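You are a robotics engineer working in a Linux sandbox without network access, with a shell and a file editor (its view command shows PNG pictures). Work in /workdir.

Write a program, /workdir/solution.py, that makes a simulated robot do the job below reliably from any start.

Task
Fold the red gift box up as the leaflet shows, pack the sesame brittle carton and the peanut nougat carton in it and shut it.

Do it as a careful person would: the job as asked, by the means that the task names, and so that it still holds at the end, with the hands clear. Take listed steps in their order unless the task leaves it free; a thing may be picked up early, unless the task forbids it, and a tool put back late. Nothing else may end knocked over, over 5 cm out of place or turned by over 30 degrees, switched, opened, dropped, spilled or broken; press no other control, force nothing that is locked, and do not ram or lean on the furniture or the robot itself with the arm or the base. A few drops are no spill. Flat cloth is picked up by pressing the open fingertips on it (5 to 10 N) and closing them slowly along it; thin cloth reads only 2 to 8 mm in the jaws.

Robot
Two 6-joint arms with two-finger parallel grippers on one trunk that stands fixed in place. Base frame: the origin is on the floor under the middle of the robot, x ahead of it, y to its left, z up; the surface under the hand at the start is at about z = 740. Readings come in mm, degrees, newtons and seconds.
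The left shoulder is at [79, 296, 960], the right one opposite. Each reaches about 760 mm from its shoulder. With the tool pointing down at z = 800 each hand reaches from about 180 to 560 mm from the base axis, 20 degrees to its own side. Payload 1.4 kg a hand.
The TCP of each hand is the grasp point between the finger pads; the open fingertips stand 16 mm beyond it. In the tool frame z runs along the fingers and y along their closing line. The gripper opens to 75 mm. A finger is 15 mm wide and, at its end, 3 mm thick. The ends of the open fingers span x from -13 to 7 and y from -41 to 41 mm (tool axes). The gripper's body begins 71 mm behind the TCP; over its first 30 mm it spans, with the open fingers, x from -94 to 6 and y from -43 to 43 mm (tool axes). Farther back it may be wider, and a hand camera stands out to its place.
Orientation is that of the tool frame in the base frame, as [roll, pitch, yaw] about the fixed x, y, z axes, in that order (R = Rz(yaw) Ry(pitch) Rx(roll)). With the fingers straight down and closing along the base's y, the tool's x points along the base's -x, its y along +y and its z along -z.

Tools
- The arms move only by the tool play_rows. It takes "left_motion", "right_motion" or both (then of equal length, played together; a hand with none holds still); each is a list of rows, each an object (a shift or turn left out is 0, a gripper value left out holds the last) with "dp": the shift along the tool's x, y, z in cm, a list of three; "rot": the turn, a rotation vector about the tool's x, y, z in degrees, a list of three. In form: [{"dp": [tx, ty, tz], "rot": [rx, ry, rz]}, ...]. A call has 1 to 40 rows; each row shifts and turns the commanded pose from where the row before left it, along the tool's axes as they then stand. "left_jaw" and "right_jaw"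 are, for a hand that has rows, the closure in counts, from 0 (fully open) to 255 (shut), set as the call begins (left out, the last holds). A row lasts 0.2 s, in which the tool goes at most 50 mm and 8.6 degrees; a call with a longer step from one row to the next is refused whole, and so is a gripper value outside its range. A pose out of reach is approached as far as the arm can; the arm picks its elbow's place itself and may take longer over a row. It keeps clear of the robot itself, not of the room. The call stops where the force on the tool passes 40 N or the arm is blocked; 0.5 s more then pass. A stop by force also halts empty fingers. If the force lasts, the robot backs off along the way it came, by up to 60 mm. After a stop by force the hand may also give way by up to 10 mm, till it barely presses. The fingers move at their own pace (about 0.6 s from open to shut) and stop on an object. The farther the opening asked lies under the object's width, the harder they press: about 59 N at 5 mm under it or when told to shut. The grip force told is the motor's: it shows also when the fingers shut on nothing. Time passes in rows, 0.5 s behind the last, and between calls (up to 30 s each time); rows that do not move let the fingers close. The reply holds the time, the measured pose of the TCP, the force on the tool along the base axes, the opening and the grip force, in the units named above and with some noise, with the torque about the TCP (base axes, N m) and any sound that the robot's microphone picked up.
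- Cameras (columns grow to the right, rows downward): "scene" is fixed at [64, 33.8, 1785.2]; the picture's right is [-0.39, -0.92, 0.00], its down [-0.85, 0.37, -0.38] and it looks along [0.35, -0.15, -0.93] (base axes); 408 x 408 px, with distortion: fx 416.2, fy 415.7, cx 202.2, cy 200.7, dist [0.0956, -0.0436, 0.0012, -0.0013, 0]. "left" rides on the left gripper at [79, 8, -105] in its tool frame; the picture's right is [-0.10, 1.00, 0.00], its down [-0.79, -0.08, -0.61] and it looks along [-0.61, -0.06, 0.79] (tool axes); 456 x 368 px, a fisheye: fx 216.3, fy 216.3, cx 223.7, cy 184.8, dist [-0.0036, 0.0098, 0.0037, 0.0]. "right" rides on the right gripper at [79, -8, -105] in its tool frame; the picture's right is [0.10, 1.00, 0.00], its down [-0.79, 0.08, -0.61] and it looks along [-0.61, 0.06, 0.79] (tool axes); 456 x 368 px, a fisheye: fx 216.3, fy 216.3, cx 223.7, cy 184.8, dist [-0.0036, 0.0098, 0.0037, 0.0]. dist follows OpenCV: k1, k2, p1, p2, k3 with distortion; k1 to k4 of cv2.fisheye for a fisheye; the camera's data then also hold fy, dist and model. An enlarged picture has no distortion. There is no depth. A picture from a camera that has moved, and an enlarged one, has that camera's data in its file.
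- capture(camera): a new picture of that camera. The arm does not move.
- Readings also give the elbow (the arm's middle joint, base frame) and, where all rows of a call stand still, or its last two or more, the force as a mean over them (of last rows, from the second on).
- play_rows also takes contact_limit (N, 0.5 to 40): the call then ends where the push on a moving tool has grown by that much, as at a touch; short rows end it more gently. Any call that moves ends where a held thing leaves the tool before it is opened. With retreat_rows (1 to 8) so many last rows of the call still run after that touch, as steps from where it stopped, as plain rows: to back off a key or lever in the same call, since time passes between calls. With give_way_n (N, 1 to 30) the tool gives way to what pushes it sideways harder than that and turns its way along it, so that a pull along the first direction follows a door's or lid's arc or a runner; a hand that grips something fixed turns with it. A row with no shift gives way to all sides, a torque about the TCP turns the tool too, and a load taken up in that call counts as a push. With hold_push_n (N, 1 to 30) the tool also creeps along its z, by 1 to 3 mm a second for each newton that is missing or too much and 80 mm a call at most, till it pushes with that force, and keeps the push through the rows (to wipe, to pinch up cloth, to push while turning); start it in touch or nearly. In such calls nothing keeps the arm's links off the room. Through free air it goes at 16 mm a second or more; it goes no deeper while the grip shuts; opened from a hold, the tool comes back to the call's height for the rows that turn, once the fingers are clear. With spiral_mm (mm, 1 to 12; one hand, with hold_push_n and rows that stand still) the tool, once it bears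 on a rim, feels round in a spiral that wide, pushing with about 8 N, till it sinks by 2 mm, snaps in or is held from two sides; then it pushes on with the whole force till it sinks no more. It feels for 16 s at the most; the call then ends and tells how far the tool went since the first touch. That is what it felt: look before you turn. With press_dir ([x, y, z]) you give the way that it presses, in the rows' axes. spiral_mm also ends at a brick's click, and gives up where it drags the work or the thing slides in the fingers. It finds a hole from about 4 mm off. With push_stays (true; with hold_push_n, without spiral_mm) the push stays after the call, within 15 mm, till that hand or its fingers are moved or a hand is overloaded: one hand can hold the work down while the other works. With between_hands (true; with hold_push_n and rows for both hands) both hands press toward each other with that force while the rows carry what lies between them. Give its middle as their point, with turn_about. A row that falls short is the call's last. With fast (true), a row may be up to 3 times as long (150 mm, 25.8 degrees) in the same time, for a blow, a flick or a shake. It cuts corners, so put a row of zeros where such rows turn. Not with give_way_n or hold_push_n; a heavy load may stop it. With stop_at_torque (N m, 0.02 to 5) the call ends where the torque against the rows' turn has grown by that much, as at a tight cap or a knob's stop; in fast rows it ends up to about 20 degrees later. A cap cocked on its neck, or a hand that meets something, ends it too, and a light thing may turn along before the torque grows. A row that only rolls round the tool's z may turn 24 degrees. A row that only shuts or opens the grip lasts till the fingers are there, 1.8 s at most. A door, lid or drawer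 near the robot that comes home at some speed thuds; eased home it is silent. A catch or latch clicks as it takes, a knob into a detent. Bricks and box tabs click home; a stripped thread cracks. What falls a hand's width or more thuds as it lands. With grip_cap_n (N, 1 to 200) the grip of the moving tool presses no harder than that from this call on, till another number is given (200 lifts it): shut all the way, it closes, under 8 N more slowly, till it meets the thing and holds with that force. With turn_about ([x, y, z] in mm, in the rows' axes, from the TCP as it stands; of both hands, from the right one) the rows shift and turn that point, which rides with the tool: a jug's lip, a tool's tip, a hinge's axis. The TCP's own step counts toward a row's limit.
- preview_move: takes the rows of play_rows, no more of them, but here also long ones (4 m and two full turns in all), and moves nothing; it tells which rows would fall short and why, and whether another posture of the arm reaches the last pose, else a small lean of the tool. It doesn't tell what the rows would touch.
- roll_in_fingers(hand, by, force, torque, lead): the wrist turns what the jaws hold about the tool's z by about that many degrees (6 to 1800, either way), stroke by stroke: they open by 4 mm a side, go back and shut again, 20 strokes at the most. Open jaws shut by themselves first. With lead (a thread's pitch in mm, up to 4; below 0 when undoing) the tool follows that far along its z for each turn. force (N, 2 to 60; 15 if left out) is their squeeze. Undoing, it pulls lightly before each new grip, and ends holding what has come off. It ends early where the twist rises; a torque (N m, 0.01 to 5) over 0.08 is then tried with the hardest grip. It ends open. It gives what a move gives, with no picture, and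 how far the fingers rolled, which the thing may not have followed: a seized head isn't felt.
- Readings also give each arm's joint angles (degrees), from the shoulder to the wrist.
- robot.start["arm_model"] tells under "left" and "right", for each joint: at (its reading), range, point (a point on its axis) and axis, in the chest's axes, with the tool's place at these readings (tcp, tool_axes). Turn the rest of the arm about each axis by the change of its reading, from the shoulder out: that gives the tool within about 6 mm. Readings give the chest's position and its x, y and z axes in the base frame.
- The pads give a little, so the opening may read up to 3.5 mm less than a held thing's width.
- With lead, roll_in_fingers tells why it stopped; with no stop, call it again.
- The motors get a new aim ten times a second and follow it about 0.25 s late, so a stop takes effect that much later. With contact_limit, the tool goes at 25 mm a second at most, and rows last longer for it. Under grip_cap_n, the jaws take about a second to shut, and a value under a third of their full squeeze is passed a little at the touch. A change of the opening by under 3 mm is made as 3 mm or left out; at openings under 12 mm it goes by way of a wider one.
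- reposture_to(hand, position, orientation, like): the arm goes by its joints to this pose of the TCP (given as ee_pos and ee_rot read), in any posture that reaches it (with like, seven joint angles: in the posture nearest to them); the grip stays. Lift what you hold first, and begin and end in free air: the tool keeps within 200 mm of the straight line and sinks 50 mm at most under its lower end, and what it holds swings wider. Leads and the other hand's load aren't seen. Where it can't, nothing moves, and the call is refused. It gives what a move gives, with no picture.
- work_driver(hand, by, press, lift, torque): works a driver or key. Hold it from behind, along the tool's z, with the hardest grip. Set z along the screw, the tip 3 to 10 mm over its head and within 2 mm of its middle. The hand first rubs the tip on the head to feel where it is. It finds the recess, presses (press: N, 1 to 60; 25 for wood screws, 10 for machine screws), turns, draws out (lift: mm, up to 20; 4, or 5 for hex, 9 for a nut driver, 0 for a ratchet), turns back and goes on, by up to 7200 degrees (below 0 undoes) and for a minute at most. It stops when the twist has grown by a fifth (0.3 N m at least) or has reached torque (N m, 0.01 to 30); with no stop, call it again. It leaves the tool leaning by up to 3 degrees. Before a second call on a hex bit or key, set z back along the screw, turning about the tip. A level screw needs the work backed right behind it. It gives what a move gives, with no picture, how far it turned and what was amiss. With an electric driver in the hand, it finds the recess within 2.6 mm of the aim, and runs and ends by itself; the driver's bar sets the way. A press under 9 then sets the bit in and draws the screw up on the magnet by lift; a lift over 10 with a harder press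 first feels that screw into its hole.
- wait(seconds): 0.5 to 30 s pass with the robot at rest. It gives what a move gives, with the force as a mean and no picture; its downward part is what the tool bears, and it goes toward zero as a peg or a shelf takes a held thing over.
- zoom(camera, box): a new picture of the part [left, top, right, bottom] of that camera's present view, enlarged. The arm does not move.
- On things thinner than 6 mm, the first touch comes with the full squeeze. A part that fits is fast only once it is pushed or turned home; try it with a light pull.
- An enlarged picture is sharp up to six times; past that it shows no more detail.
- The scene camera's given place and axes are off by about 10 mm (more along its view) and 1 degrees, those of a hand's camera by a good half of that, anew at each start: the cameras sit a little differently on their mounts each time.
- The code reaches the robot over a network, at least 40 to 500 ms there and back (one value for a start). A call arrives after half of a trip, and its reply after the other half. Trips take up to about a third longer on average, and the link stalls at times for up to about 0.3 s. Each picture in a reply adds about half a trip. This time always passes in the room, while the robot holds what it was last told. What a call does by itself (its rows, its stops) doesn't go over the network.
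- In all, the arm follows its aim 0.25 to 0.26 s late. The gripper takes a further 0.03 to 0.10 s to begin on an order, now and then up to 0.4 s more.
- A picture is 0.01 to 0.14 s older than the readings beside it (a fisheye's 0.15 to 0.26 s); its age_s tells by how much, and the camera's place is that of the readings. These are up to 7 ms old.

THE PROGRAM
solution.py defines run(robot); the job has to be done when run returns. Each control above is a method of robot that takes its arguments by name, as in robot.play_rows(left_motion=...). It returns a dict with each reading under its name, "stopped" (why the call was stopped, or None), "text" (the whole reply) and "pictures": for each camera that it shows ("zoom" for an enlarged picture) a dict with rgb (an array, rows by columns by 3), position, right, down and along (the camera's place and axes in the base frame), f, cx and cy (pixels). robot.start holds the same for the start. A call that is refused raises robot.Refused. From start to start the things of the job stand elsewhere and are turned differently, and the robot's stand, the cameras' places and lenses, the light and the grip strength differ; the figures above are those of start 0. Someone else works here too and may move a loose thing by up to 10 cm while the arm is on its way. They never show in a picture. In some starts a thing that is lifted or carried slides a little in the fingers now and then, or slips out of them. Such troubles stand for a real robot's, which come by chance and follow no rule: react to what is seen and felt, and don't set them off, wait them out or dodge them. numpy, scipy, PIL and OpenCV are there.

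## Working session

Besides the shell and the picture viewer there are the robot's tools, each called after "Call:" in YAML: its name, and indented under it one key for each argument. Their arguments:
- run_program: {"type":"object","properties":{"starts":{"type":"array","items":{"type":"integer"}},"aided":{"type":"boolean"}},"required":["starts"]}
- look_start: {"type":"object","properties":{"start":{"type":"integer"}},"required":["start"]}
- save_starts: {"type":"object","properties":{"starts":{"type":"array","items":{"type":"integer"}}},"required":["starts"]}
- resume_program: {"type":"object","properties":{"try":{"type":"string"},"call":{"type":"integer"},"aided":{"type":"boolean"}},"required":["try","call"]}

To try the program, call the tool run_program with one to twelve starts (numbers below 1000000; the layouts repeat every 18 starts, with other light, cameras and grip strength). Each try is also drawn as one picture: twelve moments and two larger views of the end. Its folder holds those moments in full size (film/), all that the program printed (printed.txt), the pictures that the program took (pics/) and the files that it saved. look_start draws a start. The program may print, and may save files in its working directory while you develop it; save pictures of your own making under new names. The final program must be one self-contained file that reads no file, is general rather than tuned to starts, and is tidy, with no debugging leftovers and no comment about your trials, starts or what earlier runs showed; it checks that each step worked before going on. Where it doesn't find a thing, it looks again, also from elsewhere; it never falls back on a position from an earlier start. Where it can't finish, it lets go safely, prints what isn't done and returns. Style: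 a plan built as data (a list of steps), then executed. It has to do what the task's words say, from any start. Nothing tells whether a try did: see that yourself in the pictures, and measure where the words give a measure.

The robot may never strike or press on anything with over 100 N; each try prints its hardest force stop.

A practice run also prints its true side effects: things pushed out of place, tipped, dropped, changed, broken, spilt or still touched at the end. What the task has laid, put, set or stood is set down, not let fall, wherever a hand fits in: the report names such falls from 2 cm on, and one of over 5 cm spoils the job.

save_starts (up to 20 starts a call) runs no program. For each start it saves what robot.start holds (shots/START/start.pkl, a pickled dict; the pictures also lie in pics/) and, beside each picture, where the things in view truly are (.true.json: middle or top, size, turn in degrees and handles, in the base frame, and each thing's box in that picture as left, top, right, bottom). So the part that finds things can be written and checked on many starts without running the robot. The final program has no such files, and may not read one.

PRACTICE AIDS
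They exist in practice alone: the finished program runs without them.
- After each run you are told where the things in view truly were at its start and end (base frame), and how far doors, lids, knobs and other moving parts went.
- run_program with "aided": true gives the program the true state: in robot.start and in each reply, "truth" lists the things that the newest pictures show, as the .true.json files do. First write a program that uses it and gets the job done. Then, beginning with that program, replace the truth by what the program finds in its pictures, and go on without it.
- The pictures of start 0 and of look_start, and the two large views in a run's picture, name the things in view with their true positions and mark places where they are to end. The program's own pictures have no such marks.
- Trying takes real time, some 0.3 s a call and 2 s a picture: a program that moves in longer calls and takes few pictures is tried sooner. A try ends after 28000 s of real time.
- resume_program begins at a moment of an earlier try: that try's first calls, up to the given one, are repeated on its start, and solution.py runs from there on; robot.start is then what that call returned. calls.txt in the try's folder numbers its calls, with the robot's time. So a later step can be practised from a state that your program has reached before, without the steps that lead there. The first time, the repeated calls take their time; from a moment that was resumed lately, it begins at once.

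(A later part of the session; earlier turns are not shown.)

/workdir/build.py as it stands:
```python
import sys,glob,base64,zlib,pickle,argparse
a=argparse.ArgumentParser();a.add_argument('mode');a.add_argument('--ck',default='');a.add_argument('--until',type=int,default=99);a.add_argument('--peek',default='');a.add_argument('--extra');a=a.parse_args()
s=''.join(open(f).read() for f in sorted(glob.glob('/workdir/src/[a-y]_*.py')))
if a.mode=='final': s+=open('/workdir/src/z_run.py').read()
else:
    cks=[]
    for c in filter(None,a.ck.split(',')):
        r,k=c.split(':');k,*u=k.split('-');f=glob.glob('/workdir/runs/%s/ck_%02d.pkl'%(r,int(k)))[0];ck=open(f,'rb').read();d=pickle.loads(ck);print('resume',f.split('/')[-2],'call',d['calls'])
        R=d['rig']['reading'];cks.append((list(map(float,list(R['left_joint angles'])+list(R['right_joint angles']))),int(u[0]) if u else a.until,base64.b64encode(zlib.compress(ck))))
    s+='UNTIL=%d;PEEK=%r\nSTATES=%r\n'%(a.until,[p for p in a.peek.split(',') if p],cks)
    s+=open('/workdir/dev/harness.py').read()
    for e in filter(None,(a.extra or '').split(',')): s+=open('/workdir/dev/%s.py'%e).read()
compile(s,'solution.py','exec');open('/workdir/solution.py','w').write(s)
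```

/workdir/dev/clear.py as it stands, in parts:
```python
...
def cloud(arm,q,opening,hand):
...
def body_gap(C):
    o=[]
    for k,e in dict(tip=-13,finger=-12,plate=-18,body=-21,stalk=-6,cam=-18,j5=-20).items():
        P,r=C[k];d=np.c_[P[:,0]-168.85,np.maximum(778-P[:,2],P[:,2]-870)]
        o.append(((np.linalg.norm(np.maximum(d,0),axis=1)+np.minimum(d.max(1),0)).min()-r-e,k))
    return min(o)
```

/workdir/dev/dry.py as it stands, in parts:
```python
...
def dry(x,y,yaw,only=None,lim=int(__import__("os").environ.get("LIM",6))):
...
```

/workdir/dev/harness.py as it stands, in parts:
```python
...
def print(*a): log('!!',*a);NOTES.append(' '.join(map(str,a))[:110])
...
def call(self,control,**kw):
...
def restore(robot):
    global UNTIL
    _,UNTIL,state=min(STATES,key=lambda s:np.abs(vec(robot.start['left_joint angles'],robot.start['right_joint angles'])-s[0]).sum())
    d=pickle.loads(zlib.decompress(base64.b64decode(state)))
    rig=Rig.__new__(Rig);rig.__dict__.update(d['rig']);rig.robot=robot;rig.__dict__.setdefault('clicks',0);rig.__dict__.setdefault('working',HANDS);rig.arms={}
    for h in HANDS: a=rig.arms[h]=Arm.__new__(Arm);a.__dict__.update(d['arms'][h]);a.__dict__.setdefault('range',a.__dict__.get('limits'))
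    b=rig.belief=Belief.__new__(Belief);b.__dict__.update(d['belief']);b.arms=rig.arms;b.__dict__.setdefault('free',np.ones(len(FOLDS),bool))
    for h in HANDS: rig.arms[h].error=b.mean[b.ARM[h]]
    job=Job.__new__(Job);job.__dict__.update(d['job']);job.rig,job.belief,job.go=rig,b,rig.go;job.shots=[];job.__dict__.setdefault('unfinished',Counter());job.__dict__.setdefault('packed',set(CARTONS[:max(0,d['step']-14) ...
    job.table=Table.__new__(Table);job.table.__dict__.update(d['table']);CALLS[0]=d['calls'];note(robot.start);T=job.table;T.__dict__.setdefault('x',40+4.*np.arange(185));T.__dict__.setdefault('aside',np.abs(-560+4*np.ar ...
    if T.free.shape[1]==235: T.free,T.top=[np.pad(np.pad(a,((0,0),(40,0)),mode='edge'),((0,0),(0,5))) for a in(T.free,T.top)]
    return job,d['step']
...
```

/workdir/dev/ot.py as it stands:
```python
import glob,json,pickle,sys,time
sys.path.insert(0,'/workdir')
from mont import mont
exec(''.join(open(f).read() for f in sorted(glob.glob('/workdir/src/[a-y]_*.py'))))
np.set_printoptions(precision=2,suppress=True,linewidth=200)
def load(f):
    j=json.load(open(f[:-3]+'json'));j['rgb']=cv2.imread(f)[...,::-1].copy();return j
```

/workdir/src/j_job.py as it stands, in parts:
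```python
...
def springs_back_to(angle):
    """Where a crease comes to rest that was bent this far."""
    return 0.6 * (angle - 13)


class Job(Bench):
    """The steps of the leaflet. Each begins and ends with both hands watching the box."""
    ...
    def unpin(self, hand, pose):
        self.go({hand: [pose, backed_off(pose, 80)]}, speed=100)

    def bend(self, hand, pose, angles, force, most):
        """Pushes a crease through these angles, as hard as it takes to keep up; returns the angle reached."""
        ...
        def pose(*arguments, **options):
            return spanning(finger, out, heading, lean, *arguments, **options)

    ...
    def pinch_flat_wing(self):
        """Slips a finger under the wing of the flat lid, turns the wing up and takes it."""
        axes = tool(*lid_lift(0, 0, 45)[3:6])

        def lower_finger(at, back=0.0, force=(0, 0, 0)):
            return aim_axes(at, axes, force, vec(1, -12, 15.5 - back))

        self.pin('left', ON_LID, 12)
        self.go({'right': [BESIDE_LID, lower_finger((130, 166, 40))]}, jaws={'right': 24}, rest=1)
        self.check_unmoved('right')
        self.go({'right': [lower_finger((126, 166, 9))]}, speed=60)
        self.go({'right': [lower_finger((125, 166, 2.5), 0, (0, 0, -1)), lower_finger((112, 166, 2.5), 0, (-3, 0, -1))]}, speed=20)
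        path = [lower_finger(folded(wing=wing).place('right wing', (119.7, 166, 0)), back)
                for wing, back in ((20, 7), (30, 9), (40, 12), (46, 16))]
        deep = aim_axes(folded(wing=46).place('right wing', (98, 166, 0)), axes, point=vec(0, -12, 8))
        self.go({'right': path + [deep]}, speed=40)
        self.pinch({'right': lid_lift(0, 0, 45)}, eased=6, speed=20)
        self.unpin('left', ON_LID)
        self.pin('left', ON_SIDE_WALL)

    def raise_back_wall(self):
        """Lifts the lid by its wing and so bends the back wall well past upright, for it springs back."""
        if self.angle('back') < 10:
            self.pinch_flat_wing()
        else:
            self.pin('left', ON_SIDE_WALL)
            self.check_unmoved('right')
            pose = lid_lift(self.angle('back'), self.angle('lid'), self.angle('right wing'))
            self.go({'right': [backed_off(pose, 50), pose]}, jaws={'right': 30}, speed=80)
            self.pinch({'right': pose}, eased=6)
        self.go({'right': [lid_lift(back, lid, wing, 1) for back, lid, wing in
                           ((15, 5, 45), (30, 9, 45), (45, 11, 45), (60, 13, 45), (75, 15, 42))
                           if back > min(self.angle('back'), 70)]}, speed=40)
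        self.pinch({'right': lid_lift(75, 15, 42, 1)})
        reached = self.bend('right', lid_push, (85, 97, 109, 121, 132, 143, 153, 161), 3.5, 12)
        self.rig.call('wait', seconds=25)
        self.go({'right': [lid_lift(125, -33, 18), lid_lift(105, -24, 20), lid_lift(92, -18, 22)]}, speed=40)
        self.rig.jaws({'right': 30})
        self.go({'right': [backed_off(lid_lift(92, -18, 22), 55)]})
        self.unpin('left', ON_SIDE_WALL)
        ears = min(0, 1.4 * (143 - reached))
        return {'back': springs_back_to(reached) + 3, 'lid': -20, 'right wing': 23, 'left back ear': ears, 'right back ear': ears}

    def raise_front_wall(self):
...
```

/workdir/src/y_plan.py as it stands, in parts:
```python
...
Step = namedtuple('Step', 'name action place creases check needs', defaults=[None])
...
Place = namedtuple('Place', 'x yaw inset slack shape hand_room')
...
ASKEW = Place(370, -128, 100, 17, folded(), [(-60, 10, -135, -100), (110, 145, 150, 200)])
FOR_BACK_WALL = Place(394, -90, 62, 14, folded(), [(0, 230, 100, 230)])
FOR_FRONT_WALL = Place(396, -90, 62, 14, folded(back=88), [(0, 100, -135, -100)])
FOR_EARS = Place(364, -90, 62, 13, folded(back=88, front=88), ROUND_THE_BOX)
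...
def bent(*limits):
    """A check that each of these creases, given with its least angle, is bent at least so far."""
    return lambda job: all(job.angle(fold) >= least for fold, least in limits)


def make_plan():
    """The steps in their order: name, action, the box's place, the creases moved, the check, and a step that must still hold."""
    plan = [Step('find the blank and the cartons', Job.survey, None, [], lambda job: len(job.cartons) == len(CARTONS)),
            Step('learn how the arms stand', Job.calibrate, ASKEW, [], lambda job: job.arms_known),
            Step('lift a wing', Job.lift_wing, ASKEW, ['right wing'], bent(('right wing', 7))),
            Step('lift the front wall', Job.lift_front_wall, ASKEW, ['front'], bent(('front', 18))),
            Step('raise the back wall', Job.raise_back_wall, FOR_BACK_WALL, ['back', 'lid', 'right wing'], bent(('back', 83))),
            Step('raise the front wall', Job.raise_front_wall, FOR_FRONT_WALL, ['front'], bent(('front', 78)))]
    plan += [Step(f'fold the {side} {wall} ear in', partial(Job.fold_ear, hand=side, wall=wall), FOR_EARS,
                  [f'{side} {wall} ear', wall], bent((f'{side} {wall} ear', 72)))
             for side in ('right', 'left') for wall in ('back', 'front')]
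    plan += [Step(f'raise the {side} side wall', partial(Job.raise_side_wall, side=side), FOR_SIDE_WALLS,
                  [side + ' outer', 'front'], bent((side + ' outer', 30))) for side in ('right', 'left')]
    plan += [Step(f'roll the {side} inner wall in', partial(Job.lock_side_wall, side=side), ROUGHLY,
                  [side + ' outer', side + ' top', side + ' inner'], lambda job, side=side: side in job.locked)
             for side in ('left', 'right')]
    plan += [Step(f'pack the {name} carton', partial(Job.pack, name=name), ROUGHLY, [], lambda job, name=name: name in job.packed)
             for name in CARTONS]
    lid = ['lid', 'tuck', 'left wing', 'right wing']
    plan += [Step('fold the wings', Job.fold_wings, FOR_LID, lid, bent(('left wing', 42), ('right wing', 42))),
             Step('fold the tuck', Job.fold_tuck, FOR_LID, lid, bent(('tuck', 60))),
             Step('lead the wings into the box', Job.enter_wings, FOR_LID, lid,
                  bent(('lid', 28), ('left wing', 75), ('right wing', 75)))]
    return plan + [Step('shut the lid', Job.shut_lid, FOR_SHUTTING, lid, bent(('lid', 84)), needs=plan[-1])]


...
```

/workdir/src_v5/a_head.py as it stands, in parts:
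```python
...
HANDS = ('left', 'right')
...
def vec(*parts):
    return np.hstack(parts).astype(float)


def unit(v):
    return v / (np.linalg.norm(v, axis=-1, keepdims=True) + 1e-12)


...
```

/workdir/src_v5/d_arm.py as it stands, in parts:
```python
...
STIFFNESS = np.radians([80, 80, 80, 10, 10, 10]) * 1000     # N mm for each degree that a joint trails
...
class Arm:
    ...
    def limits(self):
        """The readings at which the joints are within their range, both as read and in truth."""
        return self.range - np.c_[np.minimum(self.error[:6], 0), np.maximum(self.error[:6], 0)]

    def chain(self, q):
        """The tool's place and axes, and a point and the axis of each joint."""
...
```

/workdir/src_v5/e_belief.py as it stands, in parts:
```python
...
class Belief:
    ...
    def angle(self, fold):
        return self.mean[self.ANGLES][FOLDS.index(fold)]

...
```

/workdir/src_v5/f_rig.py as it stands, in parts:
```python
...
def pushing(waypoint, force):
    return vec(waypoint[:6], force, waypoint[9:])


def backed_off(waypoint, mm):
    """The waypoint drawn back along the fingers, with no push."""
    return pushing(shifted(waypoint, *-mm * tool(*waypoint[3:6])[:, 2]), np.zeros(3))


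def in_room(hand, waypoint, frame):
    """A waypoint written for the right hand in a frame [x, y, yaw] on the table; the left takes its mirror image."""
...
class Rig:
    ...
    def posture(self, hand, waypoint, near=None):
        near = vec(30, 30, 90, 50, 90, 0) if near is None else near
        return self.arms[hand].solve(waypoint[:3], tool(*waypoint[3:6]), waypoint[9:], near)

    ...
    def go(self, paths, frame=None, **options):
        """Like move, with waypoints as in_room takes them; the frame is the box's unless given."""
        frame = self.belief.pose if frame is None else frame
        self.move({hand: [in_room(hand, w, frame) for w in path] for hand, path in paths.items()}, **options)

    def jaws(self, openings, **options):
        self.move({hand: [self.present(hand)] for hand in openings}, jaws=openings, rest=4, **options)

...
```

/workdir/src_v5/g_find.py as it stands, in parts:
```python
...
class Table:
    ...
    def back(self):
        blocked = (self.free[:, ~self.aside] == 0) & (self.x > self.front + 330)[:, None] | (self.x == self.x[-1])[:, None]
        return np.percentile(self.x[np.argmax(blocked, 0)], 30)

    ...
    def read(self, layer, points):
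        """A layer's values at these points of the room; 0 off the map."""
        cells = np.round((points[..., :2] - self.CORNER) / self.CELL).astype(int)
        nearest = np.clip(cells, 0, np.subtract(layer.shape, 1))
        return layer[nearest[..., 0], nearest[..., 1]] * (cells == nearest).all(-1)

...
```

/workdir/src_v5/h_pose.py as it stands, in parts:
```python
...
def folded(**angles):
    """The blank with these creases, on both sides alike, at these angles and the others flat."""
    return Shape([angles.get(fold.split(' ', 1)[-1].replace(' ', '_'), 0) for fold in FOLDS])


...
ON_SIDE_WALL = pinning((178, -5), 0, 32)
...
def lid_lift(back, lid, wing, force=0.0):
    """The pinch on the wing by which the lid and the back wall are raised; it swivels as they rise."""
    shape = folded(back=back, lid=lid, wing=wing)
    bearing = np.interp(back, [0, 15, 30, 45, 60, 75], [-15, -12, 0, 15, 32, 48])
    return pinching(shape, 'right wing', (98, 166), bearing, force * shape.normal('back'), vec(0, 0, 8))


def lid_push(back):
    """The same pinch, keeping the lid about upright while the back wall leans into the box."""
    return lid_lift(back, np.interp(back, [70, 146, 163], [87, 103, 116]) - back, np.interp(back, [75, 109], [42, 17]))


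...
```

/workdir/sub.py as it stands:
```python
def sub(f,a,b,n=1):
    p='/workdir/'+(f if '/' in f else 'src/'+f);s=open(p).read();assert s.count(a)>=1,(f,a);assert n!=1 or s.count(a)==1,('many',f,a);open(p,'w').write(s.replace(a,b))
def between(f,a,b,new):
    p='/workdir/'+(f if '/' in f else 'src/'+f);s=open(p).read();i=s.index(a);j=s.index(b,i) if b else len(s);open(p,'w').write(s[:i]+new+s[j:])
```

```bash
cd /workdir && for f in runs/07[4-9]*/log.txt runs/080*/log.txt; do a=$(grep -m1 " table " $f | awk '{print $4,$5}'); b=$(grep -A60 "STEP 4 " $f | grep -m1 "look check_unm" | grep -o '\[.*\] ([0-9 -]*)' ); [ -n "$a" ] && echo ${f:5:16} $a $b; done | awk '$2<150'; cat > dev/dry5.py <<'E'
__name__='x';exec(open('/workdir/dev/dry.py').read())
job=Job(Fake);b=job.belief;g=job.rig
for h in HANDS: g.arms[h].error[:]=0
a=g.arms['right']
for x in (250,265,280,295,310):
  for y,yaw in ((-20,-95),(20,-95),(0,-85)):
    o=[];q=None
    for ang in (85,109,121,132,143,153,161):
        w=in_room('right',pushing(lid_push(ang),9*unit((lid_push(ang+1)-lid_push(ang-1))[:3])),vec(x,y,yaw));q,r=g.posture('right',w,q)
        p,R,P,Z=a.chain(q);qc=np.clip(q+np.cross(Z,p+R@w[9:]-P)@w[6:9]/STIFFNESS,*a.limits.T)
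        o.append('%d:%.0f'%(ang,body_gap(cloud(a,qc,2,'right'))[0]-20))
    print(x,y,yaw,*o)
E
python3 dev/dry5.py
```

```text
075_start1/log.t 128.0 584.0 [304.1 -7.5 266.6] (319 -8 -94)
075_start16/log. 132.0 568.8 [290.3 1.8 265.8] (299 2 -94)
075_start4/log.t 148.0 632.0 [356. -14.5 268. ] (349 -15 -92)
078_start21/log. 132.0 576.0 [297.8 -20.9 265.4] (304 -18 -94)
078_start26/log. 144.0 608.0 [330.2 -7.7 267. ] (332 -4 -92)
079_start37/log. 124.0 576.0 [299.9 10.6 266.7] (316 8 -94)
079_start40/log. 144.0 624.0 [348.9 -3.2 267. ] (343 -4 -93)
080_start500023/ 124.0 576.0 [297.4 -10.9 266.2] (312 -13 -94)
080_start654321/ 136.0 576.0 [296.8 -0.2 268.8] (304 3 -91)
080_start800044/ 132.0 552.0
080_start900058/ 144.0 624.0 [345.8 5.8 266.4] (341 5 -94)
250 -20 -95 85:-3 109:-18 121:-26 132:-35 143:-46 153:-49 161:-51
250 20 -95 85:-3 109:-17 121:-25 132:-34 143:-44 153:-58 161:-63
250 0 -85 85:7 109:6 121:-5 132:-18 143:-32 153:-45 161:-42
265 -20 -95 85:-3 109:-13 121:-26 132:-36 143:-45 153:-44 161:-48
265 20 -95 85:-2 109:-7 121:-20 132:-31 143:-39 153:-49 161:-53
265 0 -85 85:19 109:15 121:-2 132:-14 143:-23 153:-36 161:-35
280 -20 -95 85:2 109:0 121:-14 132:-25 143:-34 153:-38 161:-38
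280 20 -95 85:5 109:5 121:-8 132:-19 143:-28 153:-37 161:-45
280 0 -85 85:32 109:28 121:12 132:-0 143:-10 153:-26 161:-26
295 -20 -95 85:12 109:13 121:-1 132:-12 143:-21 153:-32 161:-33
295 20 -95 85:15 109:18 121:5 132:-7 143:-16 153:-26 161:-40
295 0 -85 85:45 109:42 121:26 132:13 143:1 153:-15 161:-25
310 -20 -95 85:25 109:27 121:13 132:1 143:-8 153:-24 161:-21
310 20 -95 85:28 109:32 121:18 132:6 143:-6 153:-19 161:-28
310 0 -85 85:59 109:57 121:40 132:27 143:15 153:-2 161:-12
```

```bash
cd /workdir && python3 - <<'E'
from sub import *
sub('j_job.py','''        """Lifts the lid by its wing and so bends the back wall well past upright, for it springs back."""
''','''        """Lifts the lid by its wing and so bends the back wall well past upright, for it springs back.

        Where the flat blank has to lie near the robot, there is room for only a part of that bend at first.
        """
        in_full = self.belief.pose[0] > 320 or self.angle('back') > 30
''')
between('j_job.py',"        reached = self.bend('right', lid_push, (85,","        self.unpin('left', ON_SIDE_WALL)\n        ears","""        reached = self.bend('right', lid_push, (85, 97, 109, 121) + (132, 143, 153, 161) * int(in_full), 3.5, 12)
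        self.rig.call('wait', seconds=25 if in_full else 5)
        keys = ((125, -33, 18), (105, -24, 20), (92, -18, 22)) if in_full else ((92, -14, 22), (72, -8, 24))
        self.go({'right': [lid_lift(*key) for key in keys]}, speed=40)
        self.rig.jaws({'right': 30})
        self.go({'right': [backed_off(lid_lift(*keys[-1]), 55)]})
""")
sub('j_job.py',"""        ears = min(0, 1.4 * (143 - reached))
        return {'back': springs_back_to(reached) + 3, 'lid': -20, 'right wing': 23, 'left back ear': ears, 'right back ear': ears}
""","""        ears = dict.fromkeys(['left back ear', 'right back ear'], min(0, 1.4 * (143 - reached)))
        return {'back': springs_back_to(reached) + 3, 'lid': keys[-1][1] - 2, 'right wing': 23, **ears}
""")
sub('y_plan.py',"""FOR_BACK_WALL = Place(394, -90, 62, 14, folded(), [(0, 230, 100, 230)])
""","""FOR_LIFTING = Place(394, -90, 62, 14, folded(), [(0, 230, 100, 230)])
FOR_BACK_WALL = FOR_LIFTING._replace(shape=folded(back=60, lid=-10))
""")
sub('y_plan.py',"""            Step('raise the back wall', Job.raise_back_wall, FOR_BACK_WALL, ['back', 'lid', 'right wing'], bent(('back', 83))),
""","""            Step('lift the back wall', Job.raise_back_wall, FOR_LIFTING, ['back', 'lid', 'right wing'], bent(('back', 40))),
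            Step('raise the back wall', Job.raise_back_wall, FOR_BACK_WALL, ['back', 'lid', 'right wing'], bent(('back', 83))),
""")
E
python3 build.py dev --ck 081_start800044:4-7; sed -i "s/set(CARTONS\[:max(0,d\['step'\]-14)\])/set()/" dev/harness.py
```

```text
resume 081_start800044 call 209
```

Call:
resume_program:
  try: "081_start800044"
  call: 209
  aided: true

```text
start 800044: the program ran to its end; ended at 723 s after 163 calls; force stops 1, the hardest at 40 N; side effects: none; picture: runs/083_start800044/film.png
truly, at the start (base frame, mm): red gift box middle [307.0, -94.0, 741.0], turned -55.0 degrees; sesame brittle carton middle [457.0, 134.0, 750.0], turned -90.0 degrees; red gift box inside top [311.0, -92.0, 742.0], turned -55.0 degrees; peanut nougat carton middle [363.0, 185.0, 749.0], turned -85.0 degrees; red gift box right outer wall middle [369.0, -182.0, 741.0], turned to -0.0 degrees (shut 90.0, open 0.0); red gift box right wall top middle [387.0, -208.0, 741.0], turned to -0.0 degrees (shut 90.0, open 0.0); red gift box right back ear middle [430.0, -130.0, 741.0], turned to -0.0 degrees (shut 90.0, open 0.0); red gift box right inner wall middle [404.0, -233.0, 741.0], turned to -0.0 degrees (shut 90.0, open 0.0); red gift box right front ear middle [298.0, -222.0, 741.0], turned to -0.0 degrees (shut 90.0, open 0.0); red gift box back wall middle [375.0, -47.0, 741.0], turned to -0.0 degrees (shut 90.0, open 0.0); red gift box front wall middle [240.0, -141.0, 741.0], turned to -0.0 degrees (shut 90.0, open 0.0); red gift box right lid wing middle [495.0, -75.0, 741.0], turned to 0.0 degrees (shut 90.0, open 0.0); red gift box lid middle [442.0, -1.0, 741.0], turned to -0.0 degrees (shut 90.0, open 0.0); red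 gift box left lid wing middle [391.0, 75.0, 741.0], turned to 0.0 degrees (shut 90.0, open 0.0); red gift box left outer wall middle [246.0, -6.0, 741.0], turned to 0.0 degrees (shut 90.0, open 0.0); red gift box left back ear middle [317.0, 34.0, 741.0], turned to 0.0 degrees (shut 90.0, open 0.0)
truly, at the end (base frame, mm): red gift box middle [401.0, -1.0, 741.0], turned -91.0 degrees; sesame brittle carton middle [500.0, 252.0, 749.0], turned 0.0 degrees; red gift box inside top [405.0, -1.0, 742.0], turned -91.0 degrees; peanut nougat carton middle [354.0, 299.0, 749.0], turned 1.0 degrees; red gift box right lid wing middle [470.0, -92.0, 852.0], turned to 21.4 degrees (shut 90.0, open 0.0); red gift box right front ear middle [344.0, -100.0, 768.0], turned to -0.8 degrees (shut 90.0, open 0.0); red gift box left front ear middle [347.0, 99.0, 768.0], turned to -0.8 degrees (shut 90.0, open 0.0); red gift box left lid wing middle [479.0, 90.0, 849.0], turned to 0.1 degrees (shut 90.0, open 0.0); red gift box right inner wall middle [399.0, -170.0, 741.0], turned to 0.1 degrees (shut 90.0, open 0.0); red gift box right wall top middle [399.0, -140.0, 741.0], turned to -0.1 degrees (shut 90.0, open 0.0); red gift box left inner wall middle [403.0, 169.0, 741.0], turned to 0.3 degrees (shut 90.0, open 0.0); red gift box left wall top middle [402.0, 138.0, 741.0], turned to -0.3 degrees (shut 90.0, open 0.0); red gift box right outer wall middle [399.0, -108.0, 741.0], turned to 0.0 degrees (shut 90.0, open 0.0); red gift box left outer wall middle [402.0, 107.0, 741.0], turned to 0.0 degrees (shut 90.0, open 0.0); red gift box right back ear middle [465.0, -99.0, 768.0], turned to -25.1 degrees (shut 90.0, open 0.0); red gift box left back ear middle [467.0,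 95.0, 768.0], turned to -25.1 degrees (shut 90.0, open 0.0)
truly, parts that move: red gift box right outer wall turns from 90 (shut) to 0 (open) degrees: -0 at the start, -1.1 to 1.4 on the way, 0 at the end; red gift box right wall top turns from 90 (shut) to 0 (open) degrees: -0 at the start, -0.1 to 0.3 on the way, -0.1 at the end; red gift box right back ear turns from 90 (shut) to 0 (open) degrees: -0 at the start, -47 to 0.5 on the way, -25.1 at the end; red gift box right inner wall turns from 90 (shut) to 0 (open) degrees: -0 at the start, -0 to 0.2 on the way, 0.1 at the end; red gift box right front ear turns from 90 (shut) to 0 (open) degrees: -0 at the start, -9.9 to 0.4 on the way, -0.8 at the end; red gift box back wall turns from 90 (shut) to 0 (open) degrees: -0 at the start, -0.3 to 105.5 on the way, 86 at the end; red gift box front wall turns from 90 (shut) to 0 (open) degrees: -0 at the start, -0 to 145.9 on the way, 87.1 at the end; red gift box right lid wing turns from 90 (shut) to 0 (open) degrees: 0 at the start, 0 to 44.8 on the way, 21.4 at the end
OK step 6 t=722 real=321 lift the back wall: a move fell short (stopped in row 6 (right hand): the force on the tool passed its limit a | again 4
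```

```bash
cd /workdir && grep -E "STEP|!!|look|reach|bend" runs/083_start800044/log.txt | cut -c1-170 | head -50
```

```text
 209    0 STEP 4 lift the back wall
 212  386   look drag:1563<arrange:1525 lr 0.97 [299.3 -23.8 232.2] (307 -23 -128) front=20/20 rw=10
 221  401   look arrange:1528 lr 0.99 [271.5 -15.3 266.2] (281 -15 -94) front=20/20 rw=11
 225  414   look check_unmoved:1276<pinch_flat_wing:1701 r 0.90 [273.6 -16.9 266.1] (281 -15 -94) front=20 rw=11/11
 227  418 !! lift the back wall: a move fell short (stopped in row 6 (right hand): the force on the tool passed its limit at 40 N (the readings are from after the stop); 
 238  435   look find_box:1286 lr 0.99 [273.5 -16.6 265.9] (282 -16 -94) front=20/20 rw=11
 238  435 !! again lift the back wall
 242  448   look check_unmoved:1276<pinch_flat_wing:1701 r 0.90 [274.8 -17.7 265.9] (282 -16 -94) front=20 rw=11/11
 253  478   mv bend:1644<raise_back_wall:1730  r[ 89  45 106] d[-4  3  8] F[-1  4  3] o1.2 g53  
 254  479   mv bend:1644<raise_back_wall:1730  r[ 91  34 106] d[-3  3  8] F[0 4 2] o1.2 g53  
 255  481   mv bend:1644<raise_back_wall:1730  r[ 92  23 103] d[-1  3  7] F[3 3 5] o1.2 g54  
 256  482   mv bend:1644<raise_back_wall:1730  r[ 92  23 103] d[ 0 -3  4] F[3 1 6] o1.2 g53  
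 257  483   mv bend:1644<raise_back_wall:1730  r[92 10 97] d[  4 -10  -3] F[2 2 4] o1.2 g53  
 267  504   look  lr 0.97 [272.9 -18.  266. ] (282 -17 -94) front=21 back=69 lid=-13 rw=22/22
 267  504 STEP 5 raise the back wall
 270  508   look drag:1563<arrange:1525 lr 0.99 [274.5 -18.3 266. ] (282 -17 -94) front=20 back=69 lid=-13 rw=21/22
 279  522   look arrange:1528 lr 0.96 [326.9  -6.9 266.9] (336 -6 -93) front=20 back=64 lid=-15 rw=21/22
 282  526   look drag:1563<arrange:1525 lr 0.95 [327.7  -6.8 267. ] (336 -6 -93) front=20 back=64 lid=-15 rw=21/22
 291  539   look arrange:1528 lr 0.98 [339.   -4.  267.7] (348 -3 -92) front=20 back=63 lid=-15 rw=22/22
 294  543   look drag:1563<arrange:1525 lr 0.92 [339.8  -4.6 267.8] (348 -3 -92) front=20 back=63 lid=-15 rw=21/22
 303  556   look arrange:1528 lr 0.99 [345.1  -2.5 268.2] (354 -2 -92) front=20 back=63 lid=-15 rw=21/22
 306  564   look check_unmoved:1276<raise_back_wall:1722 r 0.97 [345.2  -3.9 268.1] (354 -2 -92) front=20 back=63 lid=-15 rw=21/22
 312  579   mv bend:1644<raise_back_wall:1730  r[ 89  45 106] d[-4 -8  3] F[0 1 2] o1.2 g53  
 313  580   mv bend:1644<raise_back_wall:1730  r[ 91  34 106] d[-5 -7  3] F[-1  3  1] o1.2 g53  
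 314  582   mv bend:1644<raise_back_wall:1730  r[ 92  23 103] d[-5 -3  4] F[-1  4  1] o1.2 g53  
 315  583   mv bend:1644<raise_back_wall:1730  r[92 10 97] d[-5  1  5] F[0 4 2] o1.2 g53  
 316  584   mv bend:1644<raise_back_wall:1730  r[92  0 90] d[-5  1  7] F[-2  5  1] o1.2 g53  
 317  585   mv bend:1644<raise_back_wall:1730  r[ 92 -10  81] d[-5  1  7] F[1 4 3] o1.2 g53  
 318  586   mv bend:1644<raise_back_wall:1730  r[ 92 -10  81] d[-5  0  7] F[0 3 2] o1.2 g54  
 319  588   mv bend:1644<raise_back_wall:1730  r[ 92 -20  70] d[-3  2  6] F[4 1 7] o1.2 g53  
 320  589   mv bend:1644<raise_back_wall:1730  r[ 92 -20  70] d[-3  0  4] F[3 1 9] o1.2 g54  
 321  590   mv bend:1644<raise_back_wall:1730  r[ 92 -27  60] d[-4  1  8] F[ 6 -4 14] o1.2 g53  
 322  591   mv bend:1644<raise_back_wall:1730  r[ 92 -27  60] d[-4 -1  6] F[ 4 -3 13] o1.2 g53  
 332  632   look  lr 0.98 [344.3  -3.4 267.7] (354 -2 -92) front=20 lid=-18 lbe=-26/-25 rbe=-26/-25 rw=21/22
 332  632 STEP 6 raise the front wall
 335  636   look drag:1563<arrange:1525 lr 0.97 [345.9  -3.1 267.8] (354 -2 -92) front=20 lid=-18 lbe=-26/-25 rbe=-25/-25 rw=20/22
 344  650   look arrange:1528 lr 0.98 [378.7  -1.7 268.6] (388 -1 -91) front=20 lid=-18 lbe=-26/-25 rbe=-26/-25 rw=20/21
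 347  654   look drag:1563<arrange:1525 lr 0.94 [380.3  -1.9 268.5] (388 -1 -91) front=20 back=87 lid=-18 lbe=-26/-25 rbe=-25/-25 rw=19/21
 356  666   look arrange:1528 lr 0.99 [390.   -0.6 269.2] (400 0 -91) front=20 back=86 lid=-18 lbe=-26/-25 rbe=-26/-25 rw=19/21
 359  674   look check_unmoved:1276<raise_front_wall:1742 r 0.99 [390.1  -2.  269.1] (400 -1 -91) front=20 back=86 lid=-18 lbe=-26/-25 rbe=-25/-25 rw=19/21
 362  682   mv bend:1644<raise_front_wall:1745  r[ 30 -29  40] d[ 3  2 -3] F[-1 -2  1] o0.0 g41  
 363  684   mv bend:1644<raise_front_wall:1745  r[ 30 -21  34] d[ 3  0 -3] F[ 3 -4  1] o0.0 g41  
 364  685   mv bend:1644<raise_front_wall:1745  r[ 30 -16  28] d[ 3 -2  0] F[ 5 -6  6] o0.0 g41  
 372  722   look  lr 0.96 [391.6  -1.3 269.1] (401 -1 -91) front=83 back=86 lid=-17 lbe=-26/-25 rbe=-26/-25 rw=19/21
```

```bash
cd /workdir && awk '$1>=222 && $1<=232 || $1>=242&&$1<=246' runs/083_start800044/log.txt | cut -c1-420; awk '$1>=225 && $1<=229' runs/081_start800044/log.txt | cut -c1-200; grep -l "passed its limit" runs/0[67]*/log.txt runs/08*/log.txt | while read f; do echo $f $(grep -m3 "mv.*passed its limit" $f | awk '{print $4}'); done
```

```text
 222  406   mv pin:1633<pinch_flat_wing:1699  l[-48 165  11] d[-1 -1 -1] F[-3 -3  1] o74.5  
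 223  409   mv pin:1634<pinch_flat_wing:1699  l[-44 167   3] d[-1 -4 -2] F[ 0  2 15] o74.5  
 224  414   mv pinch_flat_wing:1700<raise_back_wall:1719  r[121 166  48] d[ 2 -2 -2] F[-1 -2  1] o24.6  
 225  414   look check_unmoved:1276<pinch_flat_wing:1701 r 0.90 [273.6 -16.9 266.1] (281 -15 -94) front=20 rw=11/11
 226  416   mv pinch_flat_wing:1702<raise_back_wall:1719  r[117 166  17] d[ 0 -2 -1] F[ 0 -1  1] o24.6  
 227  418   mv pinch_flat_wing:1703<raise_back_wall:1719  r[103 166  11] d[ 3 -2  1] F[1 0 1] o24.6 stopped in row 6 (right hand): the force on the tool passed its limit at 40 N (the readings are from after the stop); the commanded pose is now the measured one ['stopped in row 6 (right hand): the force on the tool passed its limit at 40 N (the readings are from after the stop); the commanded pose is now the measured 
 227  418 !! lift the back wall: a move fell short (stopped in row 6 (right hand): the force on the tool passed its limit at 40 N (the readings are from after the stop); the commanded pose is now the measured one)
 228  420   mv withdraw:1333  r[105 164  12] d[-4  0  5] F[ 1 -1  3] o38.2  
 229  421   mv withdraw:1334  r[139 151  46] d[ 0 -1 -1] F[-2  4 -2] o38.2  
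 230  423   mv withdraw:1335  r[139 151 160] d[ 0 -1 -1] F[-1  0 -2] o38.2  
 231  425   mv withdraw:1333  l[-43 165   5] d[0 0 0] F[-1  0  0] o74.5  
 232  427   mv withdraw:1334  l[-64 151  48] d[-1 -3 -5] F[ 2  2 -1] o74.5  
 242  448   look check_unmoved:1276<pinch_flat_wing:1701 r 0.90 [274.8 -17.7 265.9] (282 -16 -94) front=20 rw=11/11
 243  450   mv pinch_flat_wing:1702<raise_back_wall:1719  r[117 166  17] d[-1 -1 -2] F[ 1 -2  1] o24.2  
 244  452   mv pinch_flat_wing:1703<raise_back_wall:1719  r[103 166  11] d[-7 -3  2] F[1 0 1] o24.6  
 245  455   mv pinch_flat_wing:1707<raise_back_wall:1719  r[ 76 167  23] d[ 3 -1 -4] F[1 1 0] o24.6  
 246  457   mv pinch:1576<pinch_flat_wing:1708  r[ 84 167  15] d[-1  1  1] F[-2  1  1] o1.2 g53  
 225  414   look check_unmoved:1276<pinch_flat_wing:1701 r 0.91 [272.8 -17.4 265.5] (281 -16 -94) front=20 rw=11/11
 226  416   mv pinch_flat_wing:1702<raise_back_wall:1715  r[117 166  17] d[ 0 -2 -2] F[ 2 -2  2] o24.2  
 227  418   mv pinch_flat_wing:1703<raise_back_wall:1715  r[103 166  11] d[-5 -2  2] F[1 0 1] o24.2  
 228  421   mv pinch_flat_wing:1707<raise_back_wall:1715  r[ 76 167  23] d[ 3 -1 -5] F[2 0 1] o24.2  
 229  424   mv pinch:1576<pinch_flat_wing:1708  r[ 84 167  15] d[-1  0  0] F[-2 -1  1] o1.2 g53  
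runs/060_start1/log.txt prise:1476<lift_front_wall:1489
runs/064_start1/log.txt prise:1500<lift_front_wall:1512 prise:1500<lift_front_wall:1512
runs/069_start0/log.txt roll_inner_wall:1658
runs/069_start1/log.txt prise:1511<lift_wing:1527
runs/069_start14/log.txt prise:1511<lift_wing:1527
runs/072_start5/log.txt take:1310<clear:1369 drag:1443<arrange:1413
runs/075_start17/log.txt fold_ear:1690
runs/075_start9/log.txt press_tabs_home:1730<lock_side_wall:1767
runs/078_start31/log.txt press_tabs_home:1764<lock_side_wall:1805
runs/078_start32/log.txt press_tabs_home:1764<lock_side_wall:1805
runs/079_start50/log.txt pinch_flat_wing:1687<raise_back_wall:1699
runs/083_start800044/log.txt pinch_flat_wing:1703<raise_back_wall:1719
```

```bash
cd /workdir && python3 - <<'E'
from sub import *
sub('j_job.py',"""        self.go({'right': [lower_finger((125, 166, 2.5), 0, (0, 0, -1)), lower_finger((112, 166, 2.5), 0, (-3, 0, -1))]}, speed=20)
""","""        self.go({'right': [lower_finger((125, 166, 2.5), 0, (0, 0, -1)), lower_finger((112, 166, 2.5), 0, (-3, 0, 0))]},
                speed=20, may_slide=True)
""")
E
python3 build.py dev
```

```text
(no output)
```

Call:
run_program:
  starts: [1009,1011,1012,1024,1008,1010,1013,1014,1015,1016,1017,1018]

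```text
start 1009: the program ran to its end; ended at 1185 s after 638 calls; force stops 0; side effects: none; picture: runs/084_start1009/film.png
truly, at the start (base frame, mm): red gift box middle [292.0, -57.0, 741.0], turned -81.0 degrees; sesame brittle carton middle [280.0, 253.0, 749.0], turned -171.0 degrees; red gift box inside top [296.0, -56.0, 742.0], turned -81.0 degrees; peanut nougat carton middle [453.0, 182.0, 749.0], turned -118.0 degrees; red gift box front wall middle [211.0, -70.0, 741.0], turned to 0.0 degrees (shut 90.0, open 0.0); red gift box back wall middle [373.0, -44.0, 741.0], turned to -0.0 degrees (shut 90.0, open 0.0); red gift box left outer wall middle [275.0, 49.0, 741.0], turned to -0.0 degrees (shut 90.0, open 0.0); red gift box right outer wall middle [309.0, -163.0, 741.0], turned to -0.0 degrees (shut 90.0, open 0.0); red gift box left front ear middle [196.0, 28.0, 741.0], turned to -0.0 degrees (shut 90.0, open 0.0); red gift box right front ear middle [228.0, -168.0, 741.0], turned to -0.0 degrees (shut 90.0, open 0.0); red gift box left wall top middle [270.0, 80.0, 741.0], turned to 0.0 degrees (shut 90.0, open 0.0); red gift box left back ear middle [356.0, 54.0, 741.0], turned to 0.0 degrees (shut 90.0, open 0.0); red gift box right wall top middle [314.0, -194.0, 741.0], turned to 0.0 degrees (shut 90.0, open 0.0); red gift box right back ear middle [388.0, -142.0, 741.0], turned to 0.0 degrees (shut 90.0, open 0.0); red gift box left inner wall middle [265.0, 110.0, 741.0], turned to 0.0 degrees (shut 90.0, open 0.0); red gift box right inner wall middle [319.0, -224.0, 741.0], turned to 0.0 degrees (shut 90.0, open 0.0)
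truly, at the end (base frame, mm): red gift box middle [368.0, -9.0, 741.0], turned -91.0 degrees; red gift box right wall top middle [367.0, -85.0, 799.0], turned to 87.8 degrees (shut 90.0, open 0.0); red gift box left wall top middle [369.0, 68.0, 799.0], turned to 88.5 degrees (shut 90.0, open 0.0); red gift box right lid wing middle [367.0, -79.0, 775.0], turned to 89.0 degrees (shut 90.0, open 0.0); red gift box right outer wall middle [367.0, -87.0, 770.0], turned to 89.5 degrees (shut 90.0, open 0.0); red gift box right inner wall middle [367.0, -82.0, 771.0], turned to 91.4 degrees (shut 90.0, open 0.0); red gift box left lid wing middle [368.0, 62.0, 775.0], turned to 89.0 degrees (shut 90.0, open 0.0); red gift box left outer wall middle [369.0, 70.0, 770.0], turned to 89.5 degrees (shut 90.0, open 0.0); red gift box left inner wall middle [369.0, 65.0, 771.0], turned to 90.8 degrees (shut 90.0, open 0.0); red gift box right back ear middle [397.0, -85.0, 768.0], turned to 89.5 degrees (shut 90.0, open 0.0); red gift box lid middle [368.0, -9.0, 797.0], turned to 90.9 degrees (shut 90.0, open 0.0); red gift box front wall middle [314.0, -8.0, 770.0], turned to 89.1 degrees (shut 90.0, open 0.0); red gift box back wall middle [421.0, -9.0, 770.0], turned to 91.3 degrees (shut 90.0, open 0.0); green lead middle [272.0, 390.0, 742.0]; green flat plug middle [391.0, 412.0, 745.0], turned -90.0 degrees; ticket rest middle [285.0, -490.0, 749.0], turned -90.0 degrees
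truly, parts that move: red gift box front wall turns from 90 (shut) to 0 (open) degrees: 0 at the start, 0 to 145.2 on the way, 89.1 at the end; red gift box back wall turns from 90 (shut) to 0 (open) degrees: -0 at the start, -0.2 to 93.9 on the way, 91.3 at the end; red gift box left outer wall turns from 90 (shut) to 0 (open) degrees: -0 at the start, -7.2 to 90.5 on the way, 89.5 at the end; red gift box right outer wall turns from 90 (shut) to 0 (open) degrees: -0 at the start, -0.4 to 90.5 on the way, 89.5 at the end; red gift box left front ear turns from 90 (shut) to 0 (open) degrees: -0 at the start, -8.4 to 159.9 on the way, 89.5 at the end; red gift box right front ear turns from 90 (shut) to 0 (open) degrees: -0 at the start, -8.4 to 161.1 on the way, 89.5 at the end; red gift box left wall top turns from 90 (shut) to 0 (open) degrees: 0 at the start, -0.4 to 100.4 on the way, 88.5 at the end; red gift box left back ear turns from 90 (shut) to 0 (open) degrees: 0 at the start, -42.4 to 160.5 on the way, 89.5 at the end
OK step 20 t=1185 real=1332

start 1011: the program ran to its end; ended at 1250 s after 711 calls; force stops 0; side effects: none; picture: runs/084_start1011/film.png
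truly, at the start (base frame, mm): red gift box middle [336.0, -95.0, 741.0], turned -116.0 degrees; sesame brittle carton middle [476.0, 72.0, 750.0], turned -6.0 degrees; red gift box inside top [339.0, -97.0, 742.0], turned -116.0 degrees; peanut nougat carton middle [455.0, 179.0, 749.0], turned 102.0 degrees; red gift box right outer wall middle [289.0, -192.0, 741.0], turned to -0.0 degrees (shut 90.0, open 0.0); red gift box front wall middle [262.0, -59.0, 741.0], turned to -0.0 degrees (shut 90.0, open 0.0); red gift box right front ear middle [219.0, -149.0, 741.0], turned to -0.0 degrees (shut 90.0, open 0.0); red gift box back wall middle [410.0, -132.0, 741.0], turned to 0.0 degrees (shut 90.0, open 0.0); red gift box right wall top middle [275.0, -220.0, 741.0], turned to -0.0 degrees (shut 90.0, open 0.0); red gift box right back ear middle [365.0, -220.0, 741.0], turned to 0.0 degrees (shut 90.0, open 0.0); red gift box right inner wall middle [261.0, -248.0, 741.0], turned to -0.0 degrees (shut 90.0, open 0.0); red gift box left outer wall middle [383.0, 1.0, 741.0], turned to 0.0 degrees (shut 90.0, open 0.0); red gift box left front ear middle [306.0, 29.0, 741.0], turned to -0.0 degrees (shut 90.0, open 0.0); red gift box left back ear middle [452.0, -41.0, 741.0], turned to 0.0 degrees (shut 90.0, open 0.0); purple lead middle [272.0, 500.0, 742.0]; red gift box left wall top middle [396.0, 29.0, 741.0], turned to -0.0 degrees (shut 90.0, open 0.0)
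truly, at the end (base frame, mm): red gift box middle [362.0, -2.0, 741.0], turned -89.0 degrees; red gift box inside top [366.0, -1.0, 742.0], turned -89.0 degrees; red gift box right wall top middle [364.0, -78.0, 799.0], turned to 88.0 degrees (shut 90.0, open 0.0); red gift box left wall top middle [361.0, 75.0, 799.0], turned to 87.6 degrees (shut 90.0, open 0.0); red gift box left front ear middle [330.0, 74.0, 769.0], turned to 89.5 degrees (shut 90.0, open 0.0); red gift box right lid wing middle [363.0, -72.0, 776.0], turned to 89.0 degrees (shut 90.0, open 0.0); red gift box right outer wall middle [364.0, -80.0, 770.0], turned to 89.5 degrees (shut 90.0, open 0.0); red gift box left outer wall middle [360.0, 77.0, 770.0], turned to 89.5 degrees (shut 90.0, open 0.0); red gift box right inner wall middle [364.0, -75.0, 771.0], turned to 91.2 degrees (shut 90.0, open 0.0); red gift box left inner wall middle [361.0, 72.0, 771.0], turned to 91.7 degrees (shut 90.0, open 0.0); red gift box left back ear middle [390.0, 75.0, 768.0], turned to 89.5 degrees (shut 90.0, open 0.0); red gift box lid middle [362.0, -2.0, 797.0], turned to 90.6 degrees (shut 90.0, open 0.0); red gift box front wall middle [308.0, -3.0, 770.0], turned to 89.1 degrees (shut 90.0, open 0.0); green lead middle [272.0, 390.0, 742.0]; purple lead middle [272.0, 500.0, 742.0]; gift box leaflet middle [681.0, 1.0, 873.0], turned -81.0 degrees
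truly, parts that move: red gift box right outer wall turns from 90 (shut) to 0 (open) degrees: -0 at the start, -1.1 to 90.5 on the way, 89.5 at the end; red gift box front wall turns from 90 (shut) to 0 (open) degrees: -0 at the start, -0 to 144.8 on the way, 89.1 at the end; red gift box right front ear turns from 90 (shut) to 0 (open) degrees: -0 at the start, -7.7 to 160.6 on the way, 89.5 at the end; red gift box back wall turns from 90 (shut) to 0 (open) degrees: 0 at the start, -0.4 to 93.5 on the way, 91.3 at the end; red gift box right wall top turns from 90 (shut) to 0 (open) degrees: -0 at the start, -0.2 to 103.6 on the way, 88 at the end; red gift box right back ear turns from 90 (shut) to 0 (open) degrees: 0 at the start, -30.6 to 162.4 on the way, 89.5 at the end; red gift box right inner wall turns from 90 (shut) to 0 (open) degrees: -0 at the start, -0.2 to 105.7 on the way, 91.2 at the end; red gift box left outer wall turns from 90 (shut) to 0 (open) degrees: 0 at the start, -0.6 to 90.5 on the way, 89.5 at the end
OK step 20 t=1250 real=1368

start 1012: the program ran to its end; ended at 1165 s after 557 calls; force stops 0; side effects: none; picture: runs/084_start1012/film.png
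truly, at the start (base frame, mm): red gift box middle [332.0, -115.0, 741.0], turned -51.0 degrees; sesame brittle carton middle [278.0, 189.0, 749.0], turned 70.0 degrees; red gift box inside top [335.0, -113.0, 742.0], turned -51.0 degrees; peanut nougat carton middle [383.0, 208.0, 749.0], turned 114.0 degrees; red gift box left outer wall middle [265.0, -32.0, 741.0], turned to -0.0 degrees (shut 90.0, open 0.0); red gift box back wall middle [396.0, -63.0, 741.0], turned to -0.0 degrees (shut 90.0, open 0.0); red gift box front wall middle [269.0, -167.0, 741.0], turned to 0.0 degrees (shut 90.0, open 0.0); red gift box left back ear middle [333.0, 13.0, 741.0], turned to 0.0 degrees (shut 90.0, open 0.0); red gift box left front ear middle [207.0, -89.0, 741.0], turned to -0.0 degrees (shut 90.0, open 0.0); red gift box left wall top middle [245.0, -7.0, 741.0], turned to 0.0 degrees (shut 90.0, open 0.0); green round plug middle [392.0, 318.0, 746.0], turned -90.0 degrees; red gift box right outer wall middle [400.0, -199.0, 741.0], turned to -0.0 degrees (shut 90.0, open 0.0); red gift box left inner wall middle [226.0, 16.0, 741.0], turned to 0.0 degrees (shut 90.0, open 0.0); red gift box right back ear middle [458.0, -142.0, 741.0], turned to 0.0 degrees (shut 90.0, open 0.0); red gift box left lid wing middle [403.0, 60.0, 741.0], turned to 0.0 degrees (shut 90.0, open 0.0); red gift box right front ear middle [332.0, -243.0, 741.0], turned to -0.0 degrees (shut 90.0, open 0.0)
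truly, at the end (base frame, mm): red gift box middle [340.0, -11.0, 741.0], turned -90.0 degrees; red gift box inside top [344.0, -11.0, 742.0], turned -90.0 degrees; red gift box right wall top middle [340.0, -87.0, 799.0], turned to 88.9 degrees (shut 90.0, open 0.0); red gift box left wall top middle [339.0, 66.0, 799.0], turned to 88.5 degrees (shut 90.0, open 0.0); red gift box right lid wing middle [339.0, -81.0, 777.0], turned to 88.9 degrees (shut 90.0, open 0.0); red gift box right outer wall middle [340.0, -89.0, 770.0], turned to 89.5 degrees (shut 90.0, open 0.0); red gift box left lid wing middle [338.0, 60.0, 777.0], turned to 88.9 degrees (shut 90.0, open 0.0); red gift box left outer wall middle [339.0, 68.0, 770.0], turned to 89.5 degrees (shut 90.0, open 0.0); red gift box left back ear middle [369.0, 66.0, 768.0], turned to 89.5 degrees (shut 90.0, open 0.0); red gift box lid middle [340.0, -11.0, 798.0], turned to 89.5 degrees (shut 90.0, open 0.0); red gift box front wall middle [286.0, -11.0, 770.0], turned to 89.1 degrees (shut 90.0, open 0.0); red gift box back wall middle [393.0, -10.0, 770.0], turned to 91.3 degrees (shut 90.0, open 0.0); green lead middle [272.0, 340.0, 742.0]; green round plug middle [392.0, 318.0, 746.0], turned -90.0 degrees; green flat plug middle [391.0, 362.0, 745.0], turned -90.0 degrees; purple round plug middle [392.0, 428.0, 746.0], turned -90.0 degrees
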